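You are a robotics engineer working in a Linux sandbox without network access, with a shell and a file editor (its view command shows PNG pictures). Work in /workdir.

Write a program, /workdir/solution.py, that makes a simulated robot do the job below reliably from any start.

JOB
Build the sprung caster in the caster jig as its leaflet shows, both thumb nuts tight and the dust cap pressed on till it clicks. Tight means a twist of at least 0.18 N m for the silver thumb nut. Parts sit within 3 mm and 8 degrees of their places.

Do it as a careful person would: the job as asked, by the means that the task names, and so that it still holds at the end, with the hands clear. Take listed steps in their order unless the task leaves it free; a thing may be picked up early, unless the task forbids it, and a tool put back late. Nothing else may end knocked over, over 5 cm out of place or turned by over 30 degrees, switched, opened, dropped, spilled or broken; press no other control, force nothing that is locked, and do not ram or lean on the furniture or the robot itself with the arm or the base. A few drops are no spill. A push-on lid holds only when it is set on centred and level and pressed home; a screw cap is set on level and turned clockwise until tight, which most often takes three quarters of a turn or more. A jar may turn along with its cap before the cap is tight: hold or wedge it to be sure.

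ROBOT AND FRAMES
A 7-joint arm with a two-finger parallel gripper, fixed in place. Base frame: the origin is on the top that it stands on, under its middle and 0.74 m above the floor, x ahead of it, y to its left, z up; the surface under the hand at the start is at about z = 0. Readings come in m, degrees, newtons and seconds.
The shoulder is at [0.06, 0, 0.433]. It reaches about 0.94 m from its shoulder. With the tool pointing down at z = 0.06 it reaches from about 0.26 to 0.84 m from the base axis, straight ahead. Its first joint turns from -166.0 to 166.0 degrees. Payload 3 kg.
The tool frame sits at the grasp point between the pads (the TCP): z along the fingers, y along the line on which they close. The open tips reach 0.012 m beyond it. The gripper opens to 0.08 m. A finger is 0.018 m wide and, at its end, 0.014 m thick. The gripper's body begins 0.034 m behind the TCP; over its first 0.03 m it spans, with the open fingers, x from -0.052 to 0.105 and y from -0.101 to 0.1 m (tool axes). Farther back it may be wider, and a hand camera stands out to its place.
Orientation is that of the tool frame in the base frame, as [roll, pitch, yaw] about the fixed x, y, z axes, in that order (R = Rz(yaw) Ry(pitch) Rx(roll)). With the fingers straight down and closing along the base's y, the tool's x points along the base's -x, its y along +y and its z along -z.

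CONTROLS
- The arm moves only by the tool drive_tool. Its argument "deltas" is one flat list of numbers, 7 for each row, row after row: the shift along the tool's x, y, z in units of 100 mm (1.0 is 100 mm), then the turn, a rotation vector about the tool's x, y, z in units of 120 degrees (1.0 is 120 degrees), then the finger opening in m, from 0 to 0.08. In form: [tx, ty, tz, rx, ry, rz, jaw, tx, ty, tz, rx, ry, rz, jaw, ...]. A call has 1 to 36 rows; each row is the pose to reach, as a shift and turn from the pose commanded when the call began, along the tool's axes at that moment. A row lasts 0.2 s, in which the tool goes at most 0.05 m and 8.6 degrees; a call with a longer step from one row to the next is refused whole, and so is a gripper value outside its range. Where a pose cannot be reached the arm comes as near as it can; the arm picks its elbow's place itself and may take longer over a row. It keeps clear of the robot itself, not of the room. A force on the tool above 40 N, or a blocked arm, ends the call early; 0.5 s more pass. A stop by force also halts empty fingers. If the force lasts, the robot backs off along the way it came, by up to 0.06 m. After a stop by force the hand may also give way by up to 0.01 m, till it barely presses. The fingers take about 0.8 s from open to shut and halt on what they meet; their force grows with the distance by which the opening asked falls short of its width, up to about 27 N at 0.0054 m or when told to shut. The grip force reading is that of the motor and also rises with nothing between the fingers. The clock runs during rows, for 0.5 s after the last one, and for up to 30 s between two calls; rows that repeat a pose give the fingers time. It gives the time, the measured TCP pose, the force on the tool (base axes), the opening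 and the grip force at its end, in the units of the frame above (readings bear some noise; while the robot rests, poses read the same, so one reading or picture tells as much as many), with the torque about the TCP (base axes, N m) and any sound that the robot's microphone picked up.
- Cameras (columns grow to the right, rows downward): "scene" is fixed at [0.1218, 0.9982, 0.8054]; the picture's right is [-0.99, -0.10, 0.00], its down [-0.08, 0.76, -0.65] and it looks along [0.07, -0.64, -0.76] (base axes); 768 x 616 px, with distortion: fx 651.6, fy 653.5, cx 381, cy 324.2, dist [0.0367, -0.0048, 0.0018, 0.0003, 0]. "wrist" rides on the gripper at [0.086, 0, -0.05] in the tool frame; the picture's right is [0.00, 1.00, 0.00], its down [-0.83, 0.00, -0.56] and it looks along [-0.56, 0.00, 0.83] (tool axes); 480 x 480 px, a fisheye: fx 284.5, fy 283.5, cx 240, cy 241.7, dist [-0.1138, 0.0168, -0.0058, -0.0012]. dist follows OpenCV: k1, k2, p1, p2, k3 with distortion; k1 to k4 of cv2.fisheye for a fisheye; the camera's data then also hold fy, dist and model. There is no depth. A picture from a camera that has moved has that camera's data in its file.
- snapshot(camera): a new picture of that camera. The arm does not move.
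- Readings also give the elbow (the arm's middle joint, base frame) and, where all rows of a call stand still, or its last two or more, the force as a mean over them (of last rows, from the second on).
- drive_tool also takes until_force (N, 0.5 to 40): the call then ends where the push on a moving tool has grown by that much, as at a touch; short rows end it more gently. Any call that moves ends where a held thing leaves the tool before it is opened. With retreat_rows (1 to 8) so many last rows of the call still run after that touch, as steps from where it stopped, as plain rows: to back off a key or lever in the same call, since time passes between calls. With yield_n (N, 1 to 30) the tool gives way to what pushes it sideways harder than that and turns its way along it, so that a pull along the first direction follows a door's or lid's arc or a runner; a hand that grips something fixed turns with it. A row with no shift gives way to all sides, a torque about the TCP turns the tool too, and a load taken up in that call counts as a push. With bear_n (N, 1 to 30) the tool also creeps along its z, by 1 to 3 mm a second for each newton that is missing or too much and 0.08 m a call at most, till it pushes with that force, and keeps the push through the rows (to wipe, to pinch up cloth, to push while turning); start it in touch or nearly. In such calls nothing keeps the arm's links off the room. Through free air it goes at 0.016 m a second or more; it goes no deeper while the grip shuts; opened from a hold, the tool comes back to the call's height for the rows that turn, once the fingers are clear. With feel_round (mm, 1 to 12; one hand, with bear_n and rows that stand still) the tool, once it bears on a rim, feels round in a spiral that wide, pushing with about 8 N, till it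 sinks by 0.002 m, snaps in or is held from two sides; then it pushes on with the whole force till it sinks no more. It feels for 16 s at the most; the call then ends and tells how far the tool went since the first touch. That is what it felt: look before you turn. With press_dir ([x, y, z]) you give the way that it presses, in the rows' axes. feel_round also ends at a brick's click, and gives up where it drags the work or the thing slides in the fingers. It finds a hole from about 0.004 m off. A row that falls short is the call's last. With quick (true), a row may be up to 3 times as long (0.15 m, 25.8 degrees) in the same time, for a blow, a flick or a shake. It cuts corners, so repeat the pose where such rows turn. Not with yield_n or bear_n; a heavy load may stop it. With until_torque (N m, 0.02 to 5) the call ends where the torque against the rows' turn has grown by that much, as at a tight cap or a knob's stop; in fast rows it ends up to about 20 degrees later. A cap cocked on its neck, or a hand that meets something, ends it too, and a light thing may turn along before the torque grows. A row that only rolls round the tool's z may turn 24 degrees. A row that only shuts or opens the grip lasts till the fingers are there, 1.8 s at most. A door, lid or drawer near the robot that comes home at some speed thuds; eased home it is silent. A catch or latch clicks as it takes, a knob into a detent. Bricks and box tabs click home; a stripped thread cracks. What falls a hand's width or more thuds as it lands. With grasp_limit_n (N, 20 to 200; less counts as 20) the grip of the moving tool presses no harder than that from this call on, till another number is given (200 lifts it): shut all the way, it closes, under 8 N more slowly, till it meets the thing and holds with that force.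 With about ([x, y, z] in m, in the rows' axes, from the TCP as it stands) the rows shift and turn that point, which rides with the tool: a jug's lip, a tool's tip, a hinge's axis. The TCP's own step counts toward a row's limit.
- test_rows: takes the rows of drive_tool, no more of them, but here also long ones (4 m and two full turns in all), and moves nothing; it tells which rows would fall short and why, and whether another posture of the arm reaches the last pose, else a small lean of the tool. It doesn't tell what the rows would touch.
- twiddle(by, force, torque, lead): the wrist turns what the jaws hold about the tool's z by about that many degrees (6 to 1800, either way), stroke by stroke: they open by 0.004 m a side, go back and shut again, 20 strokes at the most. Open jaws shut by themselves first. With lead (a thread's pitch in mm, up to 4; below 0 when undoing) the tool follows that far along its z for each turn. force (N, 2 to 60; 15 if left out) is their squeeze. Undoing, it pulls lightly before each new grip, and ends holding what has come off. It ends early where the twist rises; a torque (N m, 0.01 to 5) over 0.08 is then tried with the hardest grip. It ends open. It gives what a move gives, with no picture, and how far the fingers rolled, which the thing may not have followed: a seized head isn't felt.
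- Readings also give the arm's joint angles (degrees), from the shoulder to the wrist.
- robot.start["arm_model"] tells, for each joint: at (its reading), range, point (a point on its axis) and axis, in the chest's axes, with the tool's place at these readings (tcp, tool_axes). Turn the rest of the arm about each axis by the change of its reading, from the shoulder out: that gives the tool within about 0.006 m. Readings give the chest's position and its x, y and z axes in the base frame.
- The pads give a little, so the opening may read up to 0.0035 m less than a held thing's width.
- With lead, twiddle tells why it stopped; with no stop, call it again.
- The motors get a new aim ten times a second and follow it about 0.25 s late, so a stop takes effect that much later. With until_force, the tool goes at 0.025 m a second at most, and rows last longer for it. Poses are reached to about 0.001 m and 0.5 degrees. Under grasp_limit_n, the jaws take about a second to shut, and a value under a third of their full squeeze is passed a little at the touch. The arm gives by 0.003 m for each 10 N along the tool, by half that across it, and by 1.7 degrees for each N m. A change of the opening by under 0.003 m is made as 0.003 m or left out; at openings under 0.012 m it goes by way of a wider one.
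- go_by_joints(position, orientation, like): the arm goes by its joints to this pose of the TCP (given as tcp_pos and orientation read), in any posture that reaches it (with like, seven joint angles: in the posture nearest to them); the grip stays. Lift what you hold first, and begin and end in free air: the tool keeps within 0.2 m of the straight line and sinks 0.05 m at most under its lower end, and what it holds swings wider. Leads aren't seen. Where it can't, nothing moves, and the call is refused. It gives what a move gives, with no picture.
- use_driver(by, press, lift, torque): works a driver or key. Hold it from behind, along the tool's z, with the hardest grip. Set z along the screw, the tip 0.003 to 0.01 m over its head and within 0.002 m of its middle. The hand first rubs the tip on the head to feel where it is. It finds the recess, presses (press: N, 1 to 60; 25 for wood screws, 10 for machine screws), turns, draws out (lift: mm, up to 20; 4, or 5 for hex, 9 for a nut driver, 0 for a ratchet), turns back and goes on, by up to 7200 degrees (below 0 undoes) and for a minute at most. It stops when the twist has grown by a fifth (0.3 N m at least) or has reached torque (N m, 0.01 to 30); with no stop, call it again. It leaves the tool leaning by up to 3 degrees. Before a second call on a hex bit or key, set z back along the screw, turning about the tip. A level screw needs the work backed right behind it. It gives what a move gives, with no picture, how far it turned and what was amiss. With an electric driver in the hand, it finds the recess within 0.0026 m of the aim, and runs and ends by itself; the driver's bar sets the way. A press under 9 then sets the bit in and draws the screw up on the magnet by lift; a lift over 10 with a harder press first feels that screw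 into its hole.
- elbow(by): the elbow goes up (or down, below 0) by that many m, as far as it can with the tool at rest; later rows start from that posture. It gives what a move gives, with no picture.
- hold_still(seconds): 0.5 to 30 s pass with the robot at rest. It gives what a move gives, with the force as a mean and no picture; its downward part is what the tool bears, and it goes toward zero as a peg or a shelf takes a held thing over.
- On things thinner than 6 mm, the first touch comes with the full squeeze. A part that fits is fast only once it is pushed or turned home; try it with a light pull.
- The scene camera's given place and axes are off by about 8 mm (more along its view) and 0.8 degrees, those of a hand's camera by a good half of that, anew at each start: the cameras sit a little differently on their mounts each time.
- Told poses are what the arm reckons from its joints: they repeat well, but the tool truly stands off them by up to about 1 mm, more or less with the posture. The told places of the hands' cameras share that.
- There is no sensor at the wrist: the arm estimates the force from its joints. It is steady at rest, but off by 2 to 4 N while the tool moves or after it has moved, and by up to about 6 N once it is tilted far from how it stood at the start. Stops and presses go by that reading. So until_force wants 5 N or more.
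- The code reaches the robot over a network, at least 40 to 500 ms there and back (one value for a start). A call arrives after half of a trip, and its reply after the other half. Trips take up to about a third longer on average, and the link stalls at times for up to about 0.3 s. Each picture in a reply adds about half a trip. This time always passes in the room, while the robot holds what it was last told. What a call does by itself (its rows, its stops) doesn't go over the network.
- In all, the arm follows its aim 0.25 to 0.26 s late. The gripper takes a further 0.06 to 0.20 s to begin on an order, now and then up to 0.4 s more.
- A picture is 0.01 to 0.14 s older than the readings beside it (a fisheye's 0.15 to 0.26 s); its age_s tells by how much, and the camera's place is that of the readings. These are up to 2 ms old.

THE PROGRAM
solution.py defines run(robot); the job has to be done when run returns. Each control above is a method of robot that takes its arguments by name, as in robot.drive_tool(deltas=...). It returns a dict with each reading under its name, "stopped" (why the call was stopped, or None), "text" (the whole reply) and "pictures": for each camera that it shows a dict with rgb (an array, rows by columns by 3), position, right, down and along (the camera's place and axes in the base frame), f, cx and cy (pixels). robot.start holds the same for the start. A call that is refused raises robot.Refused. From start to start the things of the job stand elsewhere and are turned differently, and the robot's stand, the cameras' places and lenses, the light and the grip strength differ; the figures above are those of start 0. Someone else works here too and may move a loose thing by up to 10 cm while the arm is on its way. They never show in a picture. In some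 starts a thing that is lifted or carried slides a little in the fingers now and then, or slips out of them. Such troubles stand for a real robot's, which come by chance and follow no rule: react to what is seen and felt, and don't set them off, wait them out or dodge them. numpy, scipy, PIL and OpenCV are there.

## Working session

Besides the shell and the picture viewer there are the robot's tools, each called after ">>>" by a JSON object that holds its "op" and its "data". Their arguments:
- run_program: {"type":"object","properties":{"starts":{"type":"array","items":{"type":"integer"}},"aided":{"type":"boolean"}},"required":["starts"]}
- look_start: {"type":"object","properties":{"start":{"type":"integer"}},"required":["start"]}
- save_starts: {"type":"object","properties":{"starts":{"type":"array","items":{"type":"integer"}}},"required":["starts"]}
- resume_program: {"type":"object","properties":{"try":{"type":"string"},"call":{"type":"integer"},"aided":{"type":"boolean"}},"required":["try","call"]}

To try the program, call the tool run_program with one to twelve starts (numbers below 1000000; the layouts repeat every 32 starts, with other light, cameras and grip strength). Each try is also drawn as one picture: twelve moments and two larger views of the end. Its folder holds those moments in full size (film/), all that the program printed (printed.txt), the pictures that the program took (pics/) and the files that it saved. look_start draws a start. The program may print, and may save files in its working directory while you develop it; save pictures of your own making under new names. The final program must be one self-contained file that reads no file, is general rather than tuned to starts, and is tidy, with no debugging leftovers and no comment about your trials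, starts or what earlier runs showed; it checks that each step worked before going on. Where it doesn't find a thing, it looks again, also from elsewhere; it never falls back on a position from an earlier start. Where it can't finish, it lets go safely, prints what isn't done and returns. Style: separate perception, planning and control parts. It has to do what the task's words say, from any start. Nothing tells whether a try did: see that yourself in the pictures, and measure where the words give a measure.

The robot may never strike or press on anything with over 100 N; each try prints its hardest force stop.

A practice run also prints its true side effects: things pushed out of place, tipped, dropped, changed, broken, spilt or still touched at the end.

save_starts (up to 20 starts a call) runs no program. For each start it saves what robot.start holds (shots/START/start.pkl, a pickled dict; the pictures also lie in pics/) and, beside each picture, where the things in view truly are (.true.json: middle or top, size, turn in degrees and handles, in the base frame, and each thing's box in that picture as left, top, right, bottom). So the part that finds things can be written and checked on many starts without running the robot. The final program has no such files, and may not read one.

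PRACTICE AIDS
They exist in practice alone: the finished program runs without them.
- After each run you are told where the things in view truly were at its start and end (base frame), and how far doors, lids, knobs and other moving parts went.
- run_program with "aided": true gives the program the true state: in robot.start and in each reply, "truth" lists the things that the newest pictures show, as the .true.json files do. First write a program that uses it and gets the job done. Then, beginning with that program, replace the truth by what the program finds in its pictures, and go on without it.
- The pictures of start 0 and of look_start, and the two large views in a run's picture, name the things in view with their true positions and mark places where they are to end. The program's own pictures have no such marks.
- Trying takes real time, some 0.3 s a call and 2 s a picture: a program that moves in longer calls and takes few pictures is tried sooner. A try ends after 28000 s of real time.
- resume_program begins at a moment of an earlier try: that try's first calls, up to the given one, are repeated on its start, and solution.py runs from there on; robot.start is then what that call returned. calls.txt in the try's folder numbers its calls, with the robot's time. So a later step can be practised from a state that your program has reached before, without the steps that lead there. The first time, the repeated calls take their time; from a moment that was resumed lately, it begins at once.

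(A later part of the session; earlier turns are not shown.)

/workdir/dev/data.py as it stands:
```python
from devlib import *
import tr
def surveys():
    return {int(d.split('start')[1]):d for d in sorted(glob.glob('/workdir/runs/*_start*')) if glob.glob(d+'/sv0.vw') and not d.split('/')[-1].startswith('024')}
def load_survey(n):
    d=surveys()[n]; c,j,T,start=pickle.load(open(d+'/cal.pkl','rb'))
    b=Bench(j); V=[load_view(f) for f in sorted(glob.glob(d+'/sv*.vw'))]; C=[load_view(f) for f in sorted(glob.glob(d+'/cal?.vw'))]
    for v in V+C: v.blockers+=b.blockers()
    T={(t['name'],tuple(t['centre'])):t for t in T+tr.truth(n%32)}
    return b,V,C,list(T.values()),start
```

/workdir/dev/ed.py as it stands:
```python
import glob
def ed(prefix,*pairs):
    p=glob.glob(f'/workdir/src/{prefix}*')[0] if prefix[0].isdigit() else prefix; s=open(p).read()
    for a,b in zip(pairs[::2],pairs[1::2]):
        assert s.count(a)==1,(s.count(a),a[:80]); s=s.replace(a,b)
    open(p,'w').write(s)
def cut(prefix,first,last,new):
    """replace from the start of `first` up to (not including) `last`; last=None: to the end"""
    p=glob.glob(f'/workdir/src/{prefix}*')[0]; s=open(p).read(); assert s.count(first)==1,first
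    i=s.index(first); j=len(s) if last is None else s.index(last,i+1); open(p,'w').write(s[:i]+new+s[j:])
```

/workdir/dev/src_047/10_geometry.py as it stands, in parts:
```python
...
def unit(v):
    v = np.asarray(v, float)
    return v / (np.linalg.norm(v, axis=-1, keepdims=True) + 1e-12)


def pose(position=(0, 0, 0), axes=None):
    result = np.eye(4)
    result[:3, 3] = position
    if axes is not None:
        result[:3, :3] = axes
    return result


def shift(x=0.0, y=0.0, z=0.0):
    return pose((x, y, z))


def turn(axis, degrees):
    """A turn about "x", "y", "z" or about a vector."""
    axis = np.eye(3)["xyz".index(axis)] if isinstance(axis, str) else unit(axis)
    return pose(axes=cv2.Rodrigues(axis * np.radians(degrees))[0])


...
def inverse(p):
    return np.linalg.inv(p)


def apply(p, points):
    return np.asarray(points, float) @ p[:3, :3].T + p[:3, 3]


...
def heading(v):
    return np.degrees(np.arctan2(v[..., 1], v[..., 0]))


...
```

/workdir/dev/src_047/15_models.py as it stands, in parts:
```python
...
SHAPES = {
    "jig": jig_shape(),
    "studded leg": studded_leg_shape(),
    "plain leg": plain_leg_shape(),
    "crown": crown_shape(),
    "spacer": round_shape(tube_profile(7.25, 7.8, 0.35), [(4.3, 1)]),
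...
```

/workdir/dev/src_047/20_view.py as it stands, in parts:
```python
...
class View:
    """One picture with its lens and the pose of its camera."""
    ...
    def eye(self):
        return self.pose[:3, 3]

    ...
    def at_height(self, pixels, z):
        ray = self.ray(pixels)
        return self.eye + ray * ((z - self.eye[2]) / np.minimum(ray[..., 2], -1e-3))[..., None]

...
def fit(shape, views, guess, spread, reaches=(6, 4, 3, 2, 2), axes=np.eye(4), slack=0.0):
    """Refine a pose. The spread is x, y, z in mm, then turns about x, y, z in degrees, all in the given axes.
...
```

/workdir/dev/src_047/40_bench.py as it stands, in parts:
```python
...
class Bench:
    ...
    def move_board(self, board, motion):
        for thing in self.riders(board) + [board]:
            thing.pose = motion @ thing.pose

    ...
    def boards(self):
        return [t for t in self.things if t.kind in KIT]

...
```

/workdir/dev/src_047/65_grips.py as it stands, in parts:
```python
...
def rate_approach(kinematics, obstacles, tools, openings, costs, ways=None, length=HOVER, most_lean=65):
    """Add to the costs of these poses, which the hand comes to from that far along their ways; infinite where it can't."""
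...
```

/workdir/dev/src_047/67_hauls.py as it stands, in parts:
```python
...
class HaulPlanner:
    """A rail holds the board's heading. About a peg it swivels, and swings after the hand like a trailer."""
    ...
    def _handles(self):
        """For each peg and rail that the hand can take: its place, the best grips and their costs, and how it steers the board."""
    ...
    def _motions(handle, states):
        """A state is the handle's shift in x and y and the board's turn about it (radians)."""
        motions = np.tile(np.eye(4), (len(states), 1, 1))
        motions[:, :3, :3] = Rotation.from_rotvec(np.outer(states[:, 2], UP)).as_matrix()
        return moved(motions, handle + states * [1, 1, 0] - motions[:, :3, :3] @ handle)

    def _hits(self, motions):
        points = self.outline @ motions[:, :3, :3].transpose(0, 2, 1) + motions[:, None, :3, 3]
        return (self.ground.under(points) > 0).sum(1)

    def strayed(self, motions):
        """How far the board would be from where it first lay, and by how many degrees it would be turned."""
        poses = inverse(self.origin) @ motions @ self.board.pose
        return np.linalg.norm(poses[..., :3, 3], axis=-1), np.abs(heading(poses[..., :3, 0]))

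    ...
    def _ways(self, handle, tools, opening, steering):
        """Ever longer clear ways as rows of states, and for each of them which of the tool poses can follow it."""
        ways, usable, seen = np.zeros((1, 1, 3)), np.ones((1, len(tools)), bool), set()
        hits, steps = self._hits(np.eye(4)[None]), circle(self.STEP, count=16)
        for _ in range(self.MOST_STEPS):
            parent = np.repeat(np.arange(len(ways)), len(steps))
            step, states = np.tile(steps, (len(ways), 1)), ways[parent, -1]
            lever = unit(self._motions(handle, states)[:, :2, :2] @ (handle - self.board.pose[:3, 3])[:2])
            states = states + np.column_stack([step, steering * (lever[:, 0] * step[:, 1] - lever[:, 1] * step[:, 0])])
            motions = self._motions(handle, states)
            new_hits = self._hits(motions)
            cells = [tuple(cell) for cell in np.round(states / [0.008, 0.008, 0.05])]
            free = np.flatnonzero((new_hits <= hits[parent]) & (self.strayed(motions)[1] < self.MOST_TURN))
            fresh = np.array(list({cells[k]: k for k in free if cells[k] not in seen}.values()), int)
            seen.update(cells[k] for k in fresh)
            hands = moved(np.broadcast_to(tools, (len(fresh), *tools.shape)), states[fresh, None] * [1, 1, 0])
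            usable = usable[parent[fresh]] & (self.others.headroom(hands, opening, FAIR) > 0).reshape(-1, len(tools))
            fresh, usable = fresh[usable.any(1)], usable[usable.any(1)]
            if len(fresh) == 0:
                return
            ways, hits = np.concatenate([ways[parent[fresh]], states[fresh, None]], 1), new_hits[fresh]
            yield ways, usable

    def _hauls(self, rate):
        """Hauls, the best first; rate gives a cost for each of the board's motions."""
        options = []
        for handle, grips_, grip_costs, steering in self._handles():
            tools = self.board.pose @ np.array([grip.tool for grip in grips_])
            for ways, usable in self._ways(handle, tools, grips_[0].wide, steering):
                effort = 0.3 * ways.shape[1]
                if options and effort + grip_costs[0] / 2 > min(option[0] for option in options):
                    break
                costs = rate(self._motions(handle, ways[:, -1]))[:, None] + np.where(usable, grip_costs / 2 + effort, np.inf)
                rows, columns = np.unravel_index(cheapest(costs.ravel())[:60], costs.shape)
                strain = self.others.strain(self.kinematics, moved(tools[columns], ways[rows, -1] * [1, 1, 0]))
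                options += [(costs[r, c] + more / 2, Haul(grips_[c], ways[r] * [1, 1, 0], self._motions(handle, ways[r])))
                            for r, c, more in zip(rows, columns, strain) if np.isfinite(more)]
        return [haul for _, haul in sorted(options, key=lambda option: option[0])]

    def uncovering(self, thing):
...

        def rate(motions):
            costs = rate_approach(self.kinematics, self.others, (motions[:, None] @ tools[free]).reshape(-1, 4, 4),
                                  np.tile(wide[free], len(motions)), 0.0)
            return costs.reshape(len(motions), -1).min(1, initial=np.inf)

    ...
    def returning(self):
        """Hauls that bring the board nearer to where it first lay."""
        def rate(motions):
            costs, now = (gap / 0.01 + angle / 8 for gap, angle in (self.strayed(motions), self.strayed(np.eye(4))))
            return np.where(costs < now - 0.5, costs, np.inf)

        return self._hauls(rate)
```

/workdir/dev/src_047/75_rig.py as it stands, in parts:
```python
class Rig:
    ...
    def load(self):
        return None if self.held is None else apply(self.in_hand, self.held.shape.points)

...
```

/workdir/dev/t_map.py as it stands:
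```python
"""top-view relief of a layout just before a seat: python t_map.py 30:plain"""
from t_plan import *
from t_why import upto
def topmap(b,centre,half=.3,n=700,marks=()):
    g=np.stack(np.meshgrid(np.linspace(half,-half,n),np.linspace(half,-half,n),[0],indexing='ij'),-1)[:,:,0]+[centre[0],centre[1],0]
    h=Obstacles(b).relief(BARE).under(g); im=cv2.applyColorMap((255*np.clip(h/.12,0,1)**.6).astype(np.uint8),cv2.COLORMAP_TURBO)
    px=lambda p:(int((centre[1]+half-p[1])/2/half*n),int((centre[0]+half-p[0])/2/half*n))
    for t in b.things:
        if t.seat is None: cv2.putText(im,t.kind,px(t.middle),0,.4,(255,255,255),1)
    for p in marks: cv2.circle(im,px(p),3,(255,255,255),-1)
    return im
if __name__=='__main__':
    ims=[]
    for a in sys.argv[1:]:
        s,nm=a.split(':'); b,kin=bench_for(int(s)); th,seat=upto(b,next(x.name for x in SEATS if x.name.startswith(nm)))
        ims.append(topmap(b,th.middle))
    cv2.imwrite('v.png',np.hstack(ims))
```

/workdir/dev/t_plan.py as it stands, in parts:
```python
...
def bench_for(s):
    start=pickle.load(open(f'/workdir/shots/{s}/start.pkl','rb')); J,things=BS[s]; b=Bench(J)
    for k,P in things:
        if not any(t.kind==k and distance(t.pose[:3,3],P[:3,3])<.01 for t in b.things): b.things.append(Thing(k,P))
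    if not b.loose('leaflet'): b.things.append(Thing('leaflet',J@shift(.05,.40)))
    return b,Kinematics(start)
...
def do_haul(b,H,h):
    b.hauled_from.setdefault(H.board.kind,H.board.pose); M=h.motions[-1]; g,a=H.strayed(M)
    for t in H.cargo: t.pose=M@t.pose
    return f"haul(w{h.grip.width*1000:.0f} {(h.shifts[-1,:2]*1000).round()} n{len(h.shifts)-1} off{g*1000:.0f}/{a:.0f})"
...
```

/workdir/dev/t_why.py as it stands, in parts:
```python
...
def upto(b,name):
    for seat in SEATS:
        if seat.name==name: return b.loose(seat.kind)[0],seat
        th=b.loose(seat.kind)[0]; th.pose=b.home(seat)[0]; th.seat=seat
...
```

View /workdir/dev/v.png

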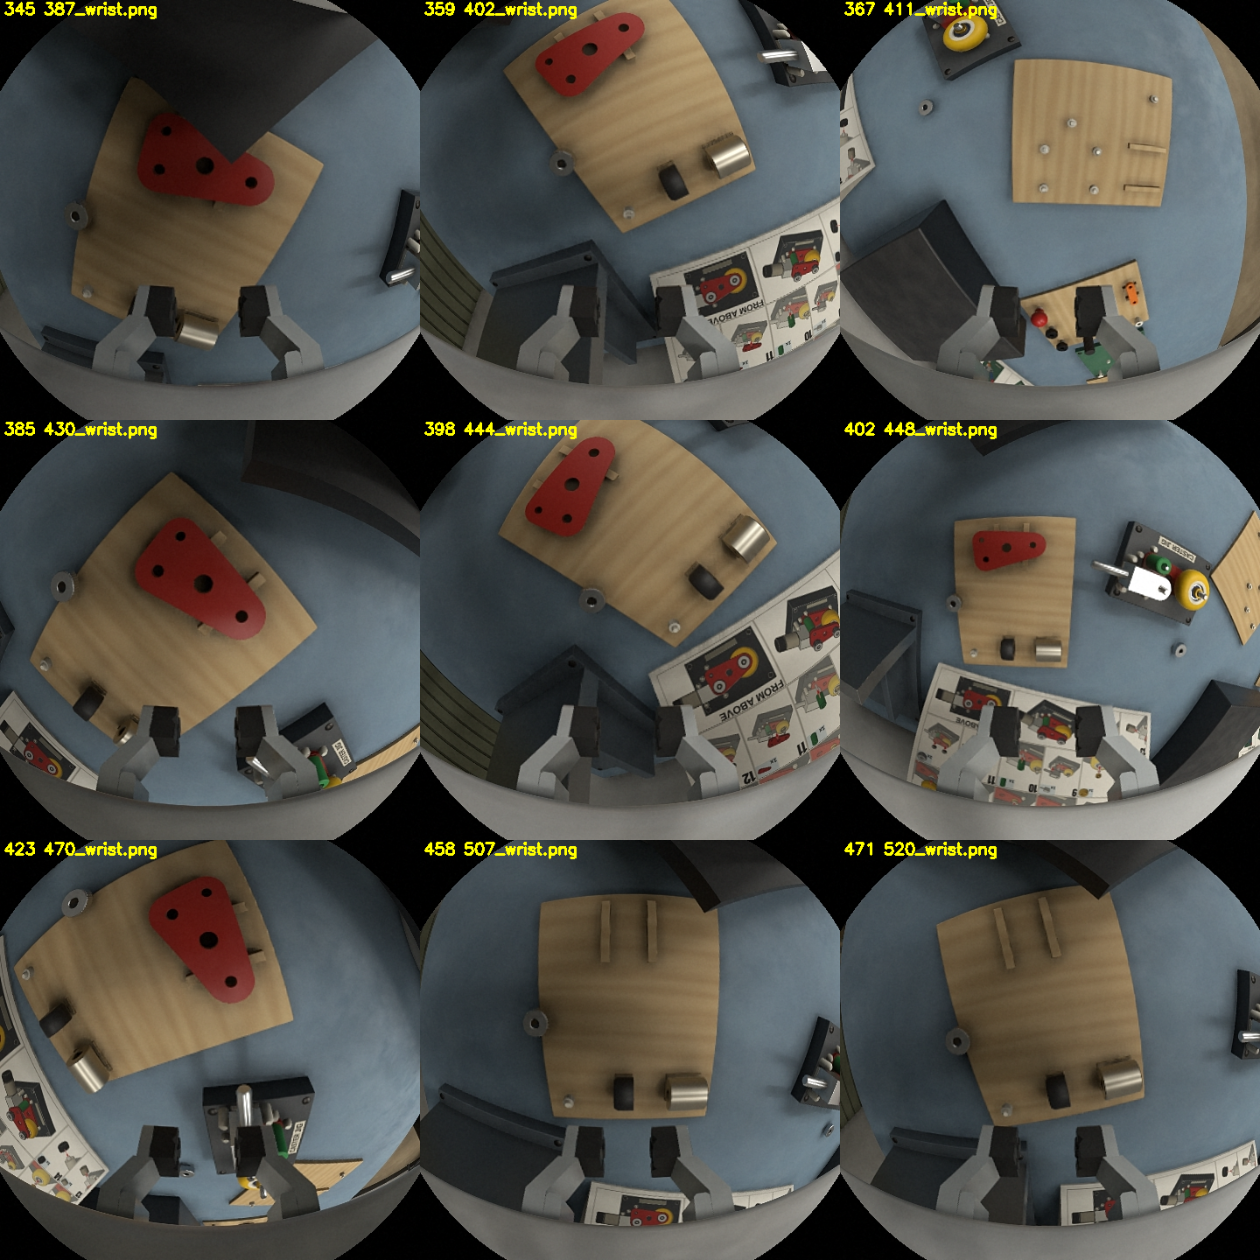

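```bash
cd /workdir; cat src/42_finding.py src/44_tracking.py
```

```text
# =============================================================================
# Perception: finding the boards, the leaflet and the parts
# =============================================================================

# A hue is (log red / green, log blue / green), reckoned from that of the bare bench.
HUES = {"bench": (0, 0), "grey": (0.14, -0.11), "wood": (0.29, -0.37), "red": (0.65, -0.15),
        "yellow": (0.33, -0.75), "green": (-0.35, -0.4)}
COLOUR_OF = {"studded leg": "red", "plain leg": "red", "wheel": "yellow", "spacer": "yellow", "bumper": "green"}
WORK_AREA = (-0.46, 0.46, -0.25, 0.28)


def bench_colour(bench, views):
    points = bench.spots(WORK_AREA)
    return np.median(np.vstack([sample(view.rgb, view.project(points[view.sees(points)])) for view in views]), 0)


def tones(bench, view):
    """For each pixel whether it is paler than the bench, and the index of the nearest of the hues."""
    if view.tones is None:
        log = np.log((cv2.GaussianBlur(view.rgb.astype(np.float32), (0, 0), 1.0) + 6) / (bench.colour + 6))
        hues = log[..., ::2] - log[..., 1:2]
        view.tones = log.mean(2) > 0.12, np.argmin([((hues - hue) ** 2).sum(2) for hue in HUES.values()], 0).astype(np.uint8)
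    return view.tones


def coloured(bench, view, colour):
    return tones(bench, view)[1] == list(HUES).index(colour)


def find_rectangle(bench, views, masks, height, size, area, sides=(1, 1, 1, 1)):
    """The pose of a rectangle that the masks fill, and that they do not overstep at its chosen sides."""
    chart = Chart(bench.jig[:3, 3], 0.65, 0.005)
    image, allowed = chart.merge(views, [mask - 0.5 for mask in masks], height), bench.within(area, chart.points(0))
    window, half, found = Chart((0, 0), np.hypot(*size) / 2 + 0.02, chart.cell), np.array(size) / 2, []
    for facing in heading(bench.jig[:3, 0]) + np.arange(-90, 90, 3):
        x, y, _ = np.moveaxis(apply(turn("z", -facing), window.points(0)), -1, 0)
        beyond = np.array([-x - half[0], x - half[0], -y - half[1], y - half[1]])
        inside, rim = beyond.max(0) < 0, (beyond.max(0) < 0.02) & (np.array(sides)[beyond.argmax(0)] > 0)
        template = inside / inside.sum() - (rim & ~inside) / (rim & ~inside).sum()
        _, score, _, spot = cv2.minMaxLoc(cv2.filter2D(image, -1, template), allowed.astype(np.uint8))
        found.append((score, shift(*chart.place(spot)) @ turn("z", facing)))
    return max(found, key=lambda f: f[0])[1]


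def find_leaflet(bench, views):
    """The leaflet's pose, from its lower edge."""
    pale = [tones(bench, view)[0] & coloured(bench, view, "grey") for view in views]
    strip = find_rectangle(bench, views, pale, 0.002, (0.42, 0.03), (-0.15, 0.25, 0.15, 0.36), (1, 1, 1, 0))
    return fit(SHAPES["leaflet"], views, strip @ shift(y=0.0965 - 0.015), (15, 10, 0, 0, 0, 3), (12, 8, 6, 4, 3))


def find_board(bench, views, kind):
    """A kitting board's pose and the support for it."""
    loaded = Shape().add(SHAPES[kind], np.eye(4))
    for k, (part, place) in enumerate(KIT[kind]):
        if (kind, k) not in bench.empty_holders:
            loaded.add(SHAPES[part], place)
    wood = [coloured(bench, view, "wood") for view in views]
    for other in bench.boards():
        if other.kind != kind:
            wood = [mask > view.silhouette(other.shape, other.pose) for mask, view in zip(wood, views)]
    rough = find_rectangle(bench, views, wood, 0.01, np.ptp(SHAPES[kind].points, axis=0)[:2], (-0.42, 0.42, -0.25, 0.25))
    rough, _ = fit(SHAPES[kind], views, rough, (8, 8, 0, 0, 0, 3), (8, 6, 4))
    return max((fit(loaded, views, rough @ turn("z", a), (3, 3, 0, 0, 0, 1), (3, 2)) for a in (0, 180)), key=lambda f: f[1])


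@lru_cache(None)
def resting_ups(kind):
    """The directions, in its own axes, that can point up while a part that is not round lies on a flat floor."""
    normals, heights = hull_faces(kind)
    ups = []
    for up in (settled(kind, -normal) for normal in normals[np.argsort(heights)]):
        if all(angle_between(up, other) > 30 for other in ups):
            ups.append(up)
    return ups


@lru_cache(None)
def attitudes(kind):
    """Turns that cover the ways in which the part may lie, also propped on the edge of something."""
    if kind in ROUND:
        rings = [(0, 1), (25, 6), (48, 10), (70, 12), (90, 16), (110, 12), (132, 10), (155, 6), (180, 1)]
        rings = rings[:5] if kind in END_FOR_END else rings
        return [turn("z", 360 * k / count) @ turn("y", tilt) for tilt, count in rings for k in range(count)]
    return [turn("z", facing) @ turn_onto(up, UP) for up in resting_ups(kind) for facing in range(0, 360, 10)]


def set_on_floor(bench, shape, attitude, place):
    """The pose with this attitude and its middle over the place, with its lowest point on the floor there."""
    lowest = ((shape.points - shape.middle) @ attitude[2, :3]).min()
    return pose((*place[:2], bench.floor(place[:2]) - lowest), attitude[:3, :3]) @ pose(-shape.middle)


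def signs_of(bench, view, kind):
    """Where the picture has this kind's colour or, if it has none to speak of, edges; known things are left out."""
    known = np.zeros_like(view.usable)
    for shape, where, is_floor in bench.scenery():
        known |= view.silhouette(shape, where, first_body=is_floor)
        if is_floor:
            index, pixel, _, _ = edges_in_view(shape, view, inverse(view.pose) @ where)
            ends = view.project(apply(where, shape.points[index, None] + shape.spans[index, None] * [[-0.5], [0.5]]))
            cv2.polylines(known, ends.round().astype(np.int32), False, 1)
    signs = coloured(bench, view, COLOUR_OF[kind]) if kind in COLOUR_OF else np.clip(view.edge_maps().max(0) / 255 - 0.15, 0, 1)
    return signs * (cv2.dilate(known | (view.usable == 0), np.ones((7, 7))) == 0)


def likely_places(bench, views, kind, area):
    """Points at which a part of this kind may lie, the likeliest first."""
    x0, x1, y0, y1 = area
    chart = Chart(apply(bench.jig, [(x0 + x1) / 2, (y0 + y1) / 2, 0]), np.hypot(x1 - x0, y1 - y0) / 2, 0.004)
    heights = bench.floor(chart.places) + 0.01
    size = min(SHAPES[kind].radius, 0.03) / chart.cell
    merged = chart.merge(views, [signs_of(bench, view, kind) for view in views], heights)
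    merged = cv2.GaussianBlur(merged * bench.within(area, chart.points(0)), (0, 0), size / 2)
    peaks = (merged == ndimage.maximum_filter(merged, int(2 * size) + 1)) & (merged > 0.08)
    return chart.points(heights)[peaks][np.argsort(-merged[peaks])]


def best_shift(shape, view, where, reach):
    """Slide the shape's outline over the picture. Returns the score and the pose, at the same height, of the best match."""
    _, pixel, normal, weight = edges_in_view(shape, view, inverse(view.pose) @ where)
    if len(pixel) < 8:
        return 0.0, where
    maps, thin = view.edge_maps(), slice(None, None, len(pixel) // 120 + 1)
    direction = np.round(np.arctan2(normal[thin, 1], normal[thin, 0]) / (np.pi / 8)).astype(int) % 8
    steps = np.arange(-reach, reach + 1, 1 + reach // 9)
    column, row = (np.clip(np.round(pixel[thin, k, None]).astype(int) + steps, 0, maps.shape[2 - k] - 1) for k in (0, 1))
    nearness = maps[direction[:, None, None], row[:, :, None], column[:, None, :]]
    score = np.tensordot(weight[thin] / weight[thin].sum() / 255, nearness, 1)
    down, across = np.unravel_index(score.argmax(), score.shape)
    middle = apply(where, shape.middle)
    matched = view.at_height(view.project(middle) + (steps[across], steps[down]), middle[2])
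    return float(score.max()), moved(where, matched - middle)


def colour_share(bench, views, kind, where):
    """How much of the part's silhouette has the part's colour."""
    masks = [view.silhouette(SHAPES[kind], where) & view.usable for view in views]
    colours = [COLOUR_OF[kind]] if kind in COLOUR_OF else ["grey", "bench"]
    hits = [(coloured(bench, view, colour) & mask).sum() for view, mask in zip(views, masks) for colour in colours]
    return sum(hits) / (sum(mask.sum() for mask in masks) + 1)


def lying_flat(bench, kind, where):
    """The nearest pose in which the part rests squarely on the floor, or None if it is far from any."""
    shape, up = SHAPES[kind], where[2, :3]
    rest = settled(kind, up)
    if kind in ROUND:
        rest = apply(turn(np.cross(UP, up) + 1e-9, angle_between(rest, UP)), UP)
    flat = set_on_floor(bench, shape, where @ turn_onto(rest, up), apply(where, shape.middle))
    close = angle_between(up, rest) < 15 and distance(apply(flat, shape.middle), apply(where, shape.middle)) < 0.005
    return flat if close else None


class Sighting:
    """A pose in which the pictures show a part, how well they bear it out, and whether it rests squarely."""

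    def __init__(self, bench, views, kind, guess):
        shape = SHAPES[kind]
        self.pose, self.support = fit(shape, views, guess, (6, 6, 4, 10, 10, 10), (6, 5, 4, 3, 2, 2), slack=0.2)
        flat = lying_flat(bench, kind, self.pose)
        self.flat = False
        if flat is not None:
            flat, support = fit(shape, views, flat, (4, 4, 0, 0, 0, 8), (4, 3, 2, 2), slack=0.2)
            may_be_propped = np.ptp(bench.floor(apply(flat, shape.points))) > 0
            if support > self.support * (0.95 if may_be_propped else 0.72):
                self.pose, self.support, self.flat = flat, support, True
        self.middle = apply(self.pose, shape.middle)
        outline = apply(self.pose, shape.points)
        sunk = bench.floor(outline).min() - outline[:, 2].min()
        self.merit = (self.support + 0.08 * self.flat) * min(1.0, colour_share(bench, views, kind, self.pose) / 0.4)
        self.merit *= np.interp(sunk, (0.002, 0.012), (1, 0.3))


def shows_well(view, point):
    return view.sees(point[None])[0] and angle_between(view.eye - point, UP) < 50


def match_attitudes(bench, view, kind, place):
    """The poses about that place whose outlines suit one picture best."""
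    shape = SHAPES[kind]
    reach = int(np.clip(0.7 * shape.radius * view.focal[0] / distance(view.eye, place), 5, 30))
    matches = [best_shift(shape, view, set_on_floor(bench, shape, attitude, place), reach) for attitude in attitudes(kind)]
    matches = sorted(matches, key=lambda match: -match[0])[:3]
    if kind not in ROUND:
        tilts = [turn((np.cos(a), np.sin(a), 0), 7 * k) for k in (1, 2, 3) for a in np.arange(6 * k) * np.pi / 3 / k]
        middle = apply(matches[0][1], shape.middle)
        tilted = [best_shift(shape, view, turned_about(middle, tilt, matches[0][1]), reach // 2) for tilt in tilts]
        matches = matches[:2] + sorted(tilted, key=lambda match: -match[0])[:2]
    return [where for score, where in matches if score > 0.15]


def examine(bench, views, kind, place):
    """The best sighting of a part of this kind about that place, or None."""
    views = sorted((view for view in views if shows_well(view, place)), key=lambda view: distance(view.eye, place))[:3]
    guesses = [where for view in views[:2] for where in match_attitudes(bench, view, kind, place)]
    return max((Sighting(bench, views, kind, where) for where in guesses), key=lambda s: s.merit, default=None)


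def sightings(bench, views, kind, area):
    """Sightings of parts of this kind that are not on record, the most convincing first."""
    places = likely_places(bench, views, kind, area)[:bench.missing(kind) + 4]
    found = [s for s in (examine(bench, views, kind, place) for place in places) if s is not None and s.merit > 0.35]
    solids = bench.solids(bench.boards())
    found = [s for s in found if Relief(bench.jig, solids, 0.004, ceiling=s.middle[2] + 0.006).under(s.middle) < s.middle[2] - 0.002]
    found.sort(key=lambda s: -s.merit)
    return [s for k, s in enumerate(found) if all(distance(s.middle, other.middle) > SHAPES[kind].radius for other in found[:k])]


def take_stock(bench, views):
    """Renew the record of all that is not yet fitted, from pictures of the whole bench."""
    bench.colour = bench_colour(bench, views)
    bench.things = bench.fitted()
    leaflet, support = find_leaflet(bench, views)
    if support > 0.25:
        bench.things.append(Thing("leaflet", leaflet))
        for view in views:
            view.blockers.append((SHAPES["leaflet"], leaflet))
    for kind, holders in KIT.items():
        board, support = find_board(bench, views, kind)
        if support > 0.35:
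            parts = [Thing(part, board @ place, holder=(kind, k)) for k, (part, place) in enumerate(holders)]
            bench.things += [Thing(kind, board)] + [part for part in parts if part.holder not in bench.empty_holders]
    for kind in sorted({seat.kind for seat in SEATS}, key=lambda kind: -SHAPES[kind].radius):
        if bench.missing(kind) > 0:
            found = [s for s in sightings(bench, views, kind, WORK_AREA) if s.merit > 0.5]
            bench.things += [Thing(kind, s.pose, steady=False) for s in found[:bench.missing(kind)]]


# =============================================================================
# Perception: following parts whose pose is roughly known
# =============================================================================

def support_for(shape, view, where):
    """How well one picture bears out the shape in just this pose."""
    return fit(shape, [view], where, (0.5,) * 6, (2,), slack=0.2)[1]


def track(thing, views, reach=0):
    """Refine a loose part's pose, which may be that many pixels out. Tells whether the newest picture allows it to be there."""
    shape, view = thing.shape, views[-1]
    if edges_in_view(shape, view, inverse(view.pose) @ thing.pose)[3].sum() < 12:
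        return not reach
    spread = (5, 5, 0.7, 0.5, 0.5, 4) if thing.steady else (4, 4, 2, 3, 3, 4)
    guesses = [(thing.pose, (3, 2, 2)), (best_shift(shape, view, thing.pose, reach or 6)[1], (5, 4, 3, 2, 2))]
    found, overall = zip(*(fit(shape, views, guess, spread, reaches, slack=0.3) for guess, reaches in guesses))
    newest = [support_for(shape, view, where) for where in found]
    if max(newest) < (0.4 if reach else 0.3):
        return False
    thing.pose = found[int(newest[1] + overall[1] > newest[0] + overall[0] + 0.05)]
    return True


def track_together(things, view, spread, reach):
    """Renew the poses of things that move as one and may be that many pixels out. Tells whether the picture bears them out."""
    whole, base = Shape(), things[0].pose
    for thing in things:
        whole.add(thing.shape, inverse(base) @ thing.pose)
    near = fit(whole, [view], base, spread, (4, 3, 2, 2), slack=0.3)
    far = fit(whole, [view], best_shift(whole, view, base, reach)[1], spread, (6, 4, 3, 2, 2), slack=0.3)
    where, support = far if far[1] > near[1] + 0.03 else near
    for thing in things if support > 0.4 else ():
        thing.pose = where @ inverse(base) @ thing.pose
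    return support > 0.4


def track_board(bench, view, board):
    return track_together([board] + bench.riders(board), view, (5, 5, 0, 0, 0, 3), 16)


def track_assembly(bench, view, seat):
    """Renew the pose of what carries this seat, and tell whether it shows. The leg has play in the jig, and the crown on its stud."""
    parts = sorted(bench.fitted(), key=lambda thing: SEATS.index(thing.seat))
    shows = not parts or track_together(parts, view, (2, 2, 0.1, 0.1, 0.1, 2), 8)
    if seat.host == "crown":
        on_crown = [thing for thing in parts if "crown" in (thing.kind, thing.seat.host)]
        view.blockers += [(thing.shape, thing.pose) for thing in parts if thing not in on_crown]
        track_together(on_crown, view, (0.5, 0.5, 0.1, 0.1, 0.1, 2), 2)
    return shows


def track_in_hand(shape, view, in_hand, spread):
    """A held part's pose in the tool's frame, and the support for it."""
    where, support = fit(shape, [view], view.tool @ in_hand, spread, (5, 4, 3, 2, 2), view.tool, 0.3)
    return inverse(view.tool) @ where, support


def slid_in_hand(shape, view, in_hand):
    """The likeliest pose in the tool's frame of a part that may have slid or tipped between the pads, and the support for it."""
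    guesses = [shift(x, 0, z) @ turn("y", tip) @ in_hand
               for x in (0, -0.003, 0.003) for z in (0, 0.003, 0.006, 0.01) for tip in (0, -8, 8)]
    guesses.sort(key=lambda guess: -best_shift(shape, view, view.tool @ guess, 2)[0])
    return max((track_in_hand(shape, view, guess, (1.5, 0.3, 2, 0.3, 5, 0.3)) for guess in guesses[:5]), key=lambda f: f[1])


def gap_in_seat(bench, views, seat):
    """How far a part stands out of this seat, its pose, and the support for that."""
    home, way = bench.home(seat)
    axes, found = frame((0, 0, 0), way), []
    for gap in np.arange(0, seat.lead + 0.003, 0.003):
        where, support = fit(SHAPES[seat.kind], views, pose(way * gap) @ home, (0.4, 0.4, 1.5, 0.3, 0.3, 2), (3, 2, 2), axes, 0.2)
        found.append((support + 0.1 * (gap == 0), where, support))
    _, where, support = max(found, key=lambda f: f[0])
    return float((where - home)[:3, 3] @ way), where, support
```

```bash
cd /workdir/dev; cat > t_b341.py <<'E'
from t_plan import *
import os
d='/workdir/runs/047_start341/'
calls=[l.split() for l in open(d+'calls.txt')]
snaps=[int(c[0]) for c in calls if c[3]=='snapshot']
fs=[f for f in sorted(glob.glob(d+'pics/*.png')) if '/000' not in f]
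m=dict(zip(snaps,fs))
def V(n):
    p=json.load(open(m[n][:-3]+'json')); p['rgb']=cv2.imread(m[n])[:,:,::-1].copy(); return View(p)
b,kin=bench_for(21)
B=[t for t in b.boards() if t.kind=='narrow board'][0]
print('origin',mm(B.pose[:3,3]) if 0 else B.pose[:3,3].round(3),heading(B.pose[:3,0]).round(1),'peg',apply(B.pose,[.062,.09,0]).round(3))
# clicks in the 420 px montage: peg, barrel-side corner, rail-side corner (peg side)
S=480/420
for n,peg,c in ((345,(88,293),(133,77)),(359,(208,213),(85,68)),(385,(45,245),(172,53)),(398,(254,208),(80,113)),(423,(27,133),(225,-3)),(458,(149,261),(121,62)),(471,(167,270),(97,86))):
    v=V(n); P=v.at_height(np.array(peg)*S,.02); C=v.at_height(np.array(c)*S,.01)
    h=heading(P-C)-np.degrees(np.arctan2(90+114.7,62-84.7)); G=pose(P*[1,1,0])@turn('z',h)@shift(-.062,-.09)
    W,s=fit(SHAPES['narrow board'],[v],G,(8,8,0,0,0,3),(8,6,4,3))
    print(n,W[:3,3].round(3),heading(W[:3,0]).round(1),round(s,2),'peg',apply(W,[.062,.09,0]).round(3))
E
python t_b341.py; python t_map.py 21:plain
```

```text
origin [ 0.176 -0.213  0.   ] -159.0 peg [ 0.15 -0.32  0.  ]
345 [ 0.175 -0.214  0.   ] -158.8 0.38 peg [ 0.15 -0.32  0.  ]
359 [ 0.265 -0.179  0.   ] -128.4 0.43 peg [ 0.297 -0.284  0.   ]
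385 [ 0.269 -0.182  0.   ] -128.5 0.5 peg [ 0.301 -0.287  0.   ]
398 [ 0.329 -0.199  0.   ] -120.1 0.45 peg [ 0.375 -0.298  0.   ]
423 [ 0.334 -0.204  0.   ] -120.3 0.49 peg [ 0.381 -0.302  0.   ]
458 [ 0.19  -0.217  0.   ] -119.9 0.4 peg [ 0.238 -0.316  0.   ]
471 [ 0.182 -0.22   0.   ] -122.8 0.38 peg [ 0.224 -0.321  0.   ]
```

View /workdir/dev/v.png

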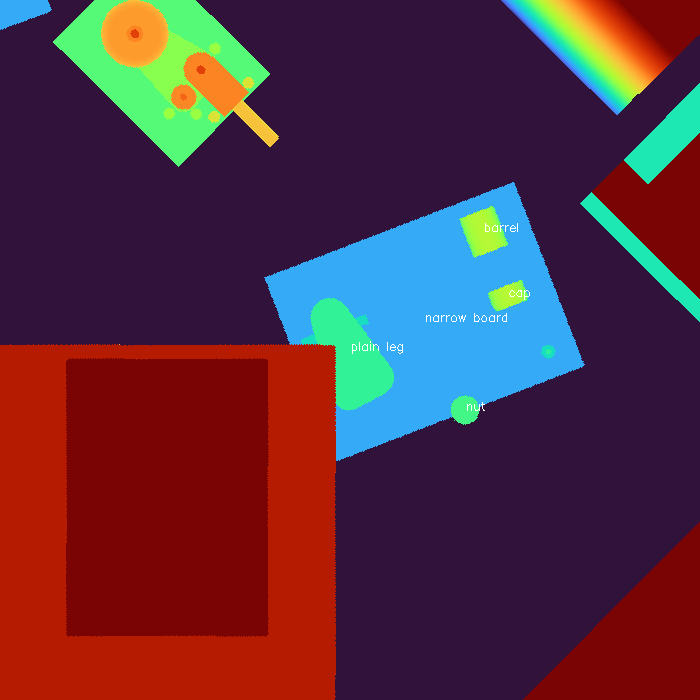

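```bash
cd /workdir/dev; cat > t_ret.py <<'E'
from t_plan import *
from t_why import upto
def setup(xy,h,seatname='axle nut'):
    b,kin=bench_for(21); th,seat=upto(b,seatname)
    B=[t for t in b.boards() if t.kind=='narrow board'][0]; b.hauled_from[B.kind]=B.pose
    b.move_board(B,pose((*xy,0))@turn('z',h)@inverse(B.pose)); return b,kin,B
if __name__=='__main__':
  for xy,h in (((.334,-.204),-120.3),((.19,-.217),-119.9),((.182,-.22),-122.8),((.176,-.223),-126)):
    b,kin,B=setup(xy,h); print('from',xy,h)
    for k in range(4):
        H=HaulPlanner(kin,b,B)
        if not H.is_astray: break
        t=time.time(); hs=H.returning()
        print('  handles',[(p.round(3)[:2].tolist(),len(g),round(c[0],1)) for p,g,c,s in H._handles()])
        print('  ',len(hs),do_haul(b,H,hs[0]) if hs else None,f'{time.time()-t:.0f}s')
        if not hs: break
E
python t_ret.py; sed -n 1,140p /workdir/src/65_grips.py
```

```text
from (0.334, -0.204) -120.3
  handles [([0.38, -0.303], 6, np.float64(2.0)), ([0.262, -0.139], 1, np.float64(3.1)), ([0.297, -0.159], 3, np.float64(1.7)), ([0.242, -0.173], 5, np.float64(1.7)), ([0.276, -0.194], 5, np.float64(0.7))]
   1009 haul(w8 [-144.  -16.] n10 off15/39) 2s
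  handles [([0.236, -0.319], 6, np.float64(0.6)), ([0.152, -0.175], 1, np.float64(8.3)), ([0.132, -0.21], 3, np.float64(1.8))]
   55 haul(w12 [-35. -15.] n3 off17/29) 1s
  handles [([0.201, -0.335], 8, np.float64(0.6)), ([0.142, -0.179], 1, np.float64(7.8)), ([0.116, -0.21], 3, np.float64(1.8))]
   8 haul(w8 [11. 11.] n1 off8/29) 1s
  handles [([0.211, -0.324], 10, np.float64(0.6)), ([0.127, -0.199], 2, np.float64(2.4))]
   4 haul(w12 [-25.  -7.] n6 off11/22) 1s
from (0.19, -0.217) -119.9
  handles [([0.237, -0.316], 6, np.float64(0.6)), ([0.132, -0.207], 3, np.float64(1.8))]
   31 haul(w12 [-21. -14.] n2 off14/33) 1s
  handles [([0.216, -0.329], 7, np.float64(0.6)), ([0.147, -0.178], 1, np.float64(6.0)), ([0.124, -0.21], 3, np.float64(1.8))]
   0 None 1s
from (0.182, -0.22) -122.8
  handles [([0.224, -0.321], 6, np.float64(0.6)), ([0.125, -0.207], 3, np.float64(2.6))]
   0 None 1s
from (0.176, -0.223) -126
  handles [([0.212, -0.326], 10, np.float64(0.6)), ([0.12, -0.207], 3, np.float64(2.5))]
   0 None 1s


# =============================================================================
# Planning: how to take hold of a part and where to let go of it
# =============================================================================

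# For round parts: the width, the height on the axis where the pads meet it, and how far that spot
# may lie beyond the TCP, the best first (mm).
ROUND_GRIPS = {
    "spacer": (14.2, 0, (8, 10)), "bearing": (21.2, 0, (8, 10, 11.5)), "tube": (12.5, 0, (7, 9, 10.5)),
    "wheel": (57.4, 0, (5, 7)), "bumper": (21.2, 8, (2, 6, 9)), "nut": (25.2, 3, (5, 7, 9)),
    "barrel": (31.4, 0, (3, 6)), "cap": (31.2, 3.5, (3, 6)),
}
# For the studded leg and the crown: the width, the spot between the pads, the headings of the lines they may close on, the depths, a cost.
OTHER_GRIPS = {
    "studded leg": [(72.2, (31.0, 9.0, 42), [16.2], (0, 8), 0), (34.5, (64.9, 5.0, 38), [102.5], (0, 5), 1)]
                   + [(7.7, (*stud, 45), range(0, 180, 15), (0,), 4) for stud in (AXLE, PIVOT)],
    "crown": [(30.0, (22, 0, 28), [90], (5, 0), 0)],
}
CROWN_LENGTHWISE = (57.8, (14, 0, 39), [0], (3, 8), 3)
# On a thin plate the fingers go this much lower than planned, and may touch what it lies on.
SINK = {"plain leg": 1.3 * MM}
HOVER = 0.05


class Grip:
    """A way to hold a part: the tool's pose in the part's frame. Grips of one style differ only by a turn about a round part's axis."""

    def __init__(self, tool, width, cost, style, wide=None):
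        self.tool, self.width, self.cost, self.style = tool, width * MM, cost, style
        self.wide = wide or min(self.width + 0.012, 0.08)
        self.loose = wide or min(self.width + 0.006, 0.08)


def pinches(width, spot, closing, depths, cost, name):
    """The grips that close on a spot along that heading, with the hand pitched in any way."""
    return [Grip(hand_pose(np.array(spot) * MM, closing - 90, pitch) @ shift(z=-depth * MM), width, cost + 0.3 * order,
                 (name, pitch, depth)) for pitch in range(-170, 181, 10) for order, depth in enumerate(depths)]


def listed_grips(entries):
    return [grip for width, spot, closings, depths, cost in entries for closing in closings for flip in (0, 180)
            for grip in pinches(width, spot, closing + flip, depths, cost, (spot, closing + flip))]


def by_corners(grips_, aside):
    """The same grips with the hand that many mm to either side, so that the pads' corners reach down to the floor."""
    return [Grip(grip.tool @ shift(x=side * MM), grip.width / MM, grip.cost, (side, *grip.style))
            for side in (-aside, aside) for grip in grips_]


def plate_grips(spots, depths, cost=0, aside=0):
    """Grips across a leg's plate, so many mm from the axle. It tapers, and squirts out if it is met by the pads' very tips."""
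    def bites(tool):
        leading_corner = apply(tool, (0.009 * np.sign(tool[0, 0]), 0, FINGER_TIP))
        return tool[0, 2] < 0.01 or (tool[0, 2] < 0.7 and (leading_corner[2] - 0.003) * np.sign(tool[2, 2]) > -0.0012)

    found = listed_grips([(37.15 + 0.344 * x - aside / 4, (x, 0.096 * x, 3), [95.5], depths, cost + abs(x - 33) / 6) for x in spots])
    return [grip for grip in (by_corners(found, aside) if aside else found) if bites(grip.tool)]


@lru_cache(None)
def proper_grips(kind):
    """The grips in which a part can be put into its seat."""
    if kind == "plain leg":
        return plate_grips((33, 24, 42), (6, 8, 10.6))
    if kind not in ROUND:
        return listed_grips(OTHER_GRIPS[kind])
    width, height, depths = ROUND_GRIPS[kind]
    length = np.ptp(SHAPES[kind].points[:, 2]) / MM
    across = [grip for closing in range(0, 360, 15) for grip in pinches(width, (0, 0, height), closing, depths, 0, "across")]
    endways = [Grip(turn("x", side) @ grip.tool, length, grip.cost, ("endways", side, grip.style[2]))
               for side in (-90, 90) for grip in pinches(length, (0, 0, 0), 90, depths, 1, None)]
    return across + endways


@lru_cache(None)
def grips(kind):
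    """Every grip on this kind of part, with those that serve only to fetch it or to turn it over."""
    makeshift = []
    if kind == "studded leg":
        makeshift = plate_grips((33,), (6, 8, 10.6), 3)
    if kind == "plain leg":
        makeshift = plate_grips((15, 51, 3, -3), (4, 6, 8, 10.6)) + plate_grips((33, 24, 42), (11.5,), 5, aside=8)
    if kind == "crown":
        makeshift = listed_grips([CROWN_LENGTHWISE])
    if kind == "nut":
        width, height, _ = ROUND_GRIPS[kind]
        makeshift = by_corners([grip for closing in range(0, 360, 15)
                                for grip in pinches(width, (0, 0, height), closing, (11,), 1, "across")], 6)
    return proper_grips(kind) + makeshift


def way_in(tools):
    """The upward direction along which the open fingers pass on both sides of a part."""
    return unit(UP - tools[..., :3, 1] * tools[..., 2:3, 1])


def awkwardness(kinematics, tools, most_lean=65):
    """A cost for leaning and twisting the hand; infinite where it would lean too far."""
    lean, roll = angle_between(tools[:, :3, 2], -UP), np.abs(90 - angle_between(tools[:, :3, 1], UP))
    twist = kinematics.twist(tools)
    cost = lean / 15 + roll / 10 + np.abs(twist - 25) / 200 + np.maximum(np.abs(twist - 45) - 115, 0) / 15
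    return np.where((lean < most_lean) & (roll < 32), cost, np.inf)


def rate_approach(kinematics, obstacles, tools, openings, costs, ways=None, length=HOVER, most_lean=65):
    """Add to the costs of these poses, which the hand comes to from that far along their ways; infinite where it can't."""
    costs = costs + awkwardness(kinematics, tools, most_lean)
    openings = np.broadcast_to(openings, len(tools))
    ways = length * (way_in(tools) if ways is None else np.broadcast_to(ways, (len(tools), 3)))
    trials = [(TIGHT, share, np.inf) for share in (0, 0.2, 0.45, 0.7, 1)] + [(FAIR, 0, 2.0), (ROOMY, 0, 0.6)]
    for margin, share, penalty in trials:
        left = np.isfinite(costs)
        room = obstacles.headroom(moved(tools[left], ways[left] * share), openings[left], margin)
        costs[left] += np.where(room < -1e-4, penalty, 0)
    for share in (0, 1):
        left = np.isfinite(costs)
        costs[left] += obstacles.strain(kinematics, moved(tools[left], ways[left] * share)) / 2
    return costs


class RoughGrips:
    """Grips by the very edges of the pads, with the hand askew, which still do to fetch a round part out of a corner."""

    def __init__(self, kinematics, obstacles, thing, most_bias):
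        self.kinematics, self.obstacles, self.thing, self.most_bias = kinematics, obstacles, thing, most_bias
        self.width = ROUND_GRIPS[thing.kind][0]
        corners = thing.shape.corners()
        widest = corners[np.hypot(corners[:, 0], corners[:, 1]) > (self.width / 2 - 1) * MM, 2]
        self.band = np.arange(widest.min(), widest.max(), 0.5 * MM)

    def _tools(self, trials):
        """A trial is the hand's facing, pitch and roll, the x and z of the part's middle in the tool's frame, and a bias."""
        tools = np.tile(pose(self.thing.middle), (len(trials), 1, 1))
        tools[:, :3, :3] = Rotation.from_euler("ZYX", trials[:, :3], degrees=True).as_matrix() @ hand_pose((0, 0, 0), 0)[:3, :3]
        return moved(tools, -tools[:, :3, 0] * trials[:, 3:4] - tools[:, :3, 2] * trials[:, 4:5])

    def _purchase(self, tools, bias=0.0):
        """How long a line each pad has on the part's side, the shorter of the two, and how far askew they meet it.
```

```bash
cd /workdir/dev; cat > e.py <<'E'
from ed import *
ed('67','''    def _hits(self, motions):''','''    def _towed(self, handle, steering, states, steps):
        """The states after the handle has made these short steps."""
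        lever = unit(self._motions(handle, states)[:, :2, :2] @ (handle - self.board.pose[:3, 3])[:2])
        return states + np.column_stack([steps, steering * (lever[:, 0] * steps[:, 1] - lever[:, 1] * steps[:, 0])])

    def _hits(self, motions):''',
'''            step, states = np.tile(steps, (len(ways), 1)), ways[parent, -1]
            lever = unit(self._motions(handle, states)[:, :2, :2] @ (handle - self.board.pose[:3, 3])[:2])
            states = states + np.column_stack([step, steering * (lever[:, 0] * step[:, 1] - lever[:, 1] * step[:, 0])])
''','''            states = self._towed(handle, steering, ways[parent, -1], np.tile(steps, (len(ways), 1)))
''',
'''rate gives a cost for each of the board's motions."""''','''rate gives a cost for each state that a handle can be brought to."""''',
'''                costs = rate(self._motions(handle, ways[:, -1]))[:, None] +''','''                costs = rate(handle, steering, ways[:, -1])[:, None] +''',
'''        def rate(motions):
            costs = rate_approach(''','''        def rate(handle, _, states):
            motions = self._motions(handle, states)
            costs = rate_approach(''',
'''        """Hauls that bring the board nearer to where it first lay."""
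        def rate(motions):
            costs, now = (gap / 0.01 + angle / 8 for gap, angle in (self.strayed(motions), self.strayed(np.eye(4))))
            return np.where(costs < now - 0.5, costs, np.inf)
''','''        """Hauls that bring the board nearer to where it first lay; one that a second haul could complete counts as nearly as good."""
        def disorder(motions):
            gap, angle = self.strayed(motions)
            return gap / 0.01 + angle / 5

        def rate(handle, steering, states):
            costs = disorder(self._motions(handle, states))
            rest = (apply(self.origin @ inverse(self.board.pose), handle) - handle - states)[:, :2]
            for _ in range(8):
                states = self._towed(handle, steering, states, rest / 8)
            later = disorder(self._motions(handle, states)) + 1 + 0.4 * np.linalg.norm(rest, axis=1) / self.STEP
            return np.where(costs < disorder(np.eye(4)) - 0.5, np.minimum(costs, later), np.inf)
''')
E
python e.py; python t_ret.py | grep -v handles; for s in 21 11 17 22 23 24 26 27; do echo "== $s"; python t_21.py $s | grep -i "haul\|none"; done
```

```text
from (0.334, -0.204) -120.3
   994 haul(w12 [-43.  60.] n5 off142/35) 2s
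   1328 haul(w12 [-151.  -75.] n12 off40/2) 2s
   26 haul(w8 [-11. -11.] n1 off31/2) 2s
   14 haul(w8 [-14.   6.] n1 off16/2) 2s
from (0.19, -0.217) -119.9
   369 haul(w12 [-35. -20.] n3 off17/29) 1s
   94 haul(w8 [11. 11.] n1 off10/29) 1s
   323 haul(w12 [-16.  -3.] n2 off8/25) 1s
   77 haul(w12 [-35.  -8.] n9 off21/15) 1s
from (0.182, -0.22) -122.8
   150 haul(w12 [-14.  -6.] n1 off10/33) 1s
   60 haul(w12 [-51. -19.] n9 off33/17) 1s
   54 haul(w8 [15.  0.] n1 off25/17) 1s
   280 haul(w12 [ 6. 14.] n1 off11/19) 2s
from (0.176, -0.223) -126
   19 haul(w12 [-68. -22.] n8 off41/14) 1s
   90 haul(w8 [29. 21.] n3 off6/14) 1s
== 21
plain leg haul(w12 [-97. -89.] n9 off122/14)
 after plain leg 122mm 14deg back haul(w12 [102.  86.] n9 off5/1) 1s
== 11
plain leg haul(w12 [44. 56.] n6 off45/15)
 after plain leg 45mm 15deg back haul(w12 [-15.   0.] n1 off36/14) 2s
 after plain leg 36mm 14deg back haul(w12 [-11. -11.] n1 off27/11) 2s
== 17
plain leg haul(w12 [84. 77.] n8 off82/22)
 after plain leg 82mm 22deg back haul(w12 [-56. -48.] n5 off26/9) 3s
== 22
dust cap haul(w8 [-59.   6.] n4 off59/0)
 after dust cap 59mm 0deg back haul(w8 [60.  0.] n4 off6/0) 1s
== 23
plain leg haul(w12 [103. -49.] n8 off97/18)
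 after plain leg 97mm 18deg back haul(w12 [-107.   44.] n8 off5/1) 4s
== 24
plain leg haul(w12 [131.  48.] n10 off84/31)
 after plain leg 84mm 31deg back haul(w12 [-125.  -39.] n9 off10/0) 2s
== 26
dust cap haul(w8 [-46.  38.] n4 off59/0)
 after dust cap 59mm 0deg back haul(w8 [ 46. -38.] n4 off0/0) 1s
== 27
plain leg haul(w12 [103.  91.] n10 off86/30)
 after plain leg 86mm 30deg back haul(w12 [-104.  -93.] n11 off4/1) 2s
```

```bash
cd /workdir/dev; cat > pics.py <<'E'
"""python pics.py RUN t0 t1 [cols] [size]: montage of a run's wrist pictures between two robot times"""
import cv2,glob,sys,numpy as np
d=f'/workdir/runs/{sys.argv[1]}/'; t0,t1=float(sys.argv[2]),float(sys.argv[3]); cols=int(sys.argv[4]) if len(sys.argv)>4 else 5; S=int(sys.argv[5]) if len(sys.argv)>5 else 260
calls=[l.split() for l in open(d+'calls.txt')]
snaps=[(int(c[0]),float(c[1])) for c in calls if c[3]=='snapshot']
fs=sorted((f for f in glob.glob(d+'pics/*.png') if '/000' not in f),key=lambda f:int(f.split('/')[-1].split('_')[0]))
ims=[]
for (n,t),f in zip(snaps,fs):
    if t0<=t<=t1:
        im=cv2.resize(cv2.imread(f)[60:440,50:430],(S,S),interpolation=cv2.INTER_AREA); cv2.putText(im,f'{n} t{t:.0f}',(4,14),0,.5,(0,255,255),1); ims.append(im)
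while len(ims)%cols: ims.append(ims[0]*0)
cv2.imwrite('/workdir/dev/v.png',np.vstack([np.hstack(ims[k:k+cols]) for k in range(0,len(ims),cols)])); print(len(ims))
E
python pics.py 047_start346 430 690 7 200
```

```text
63
```

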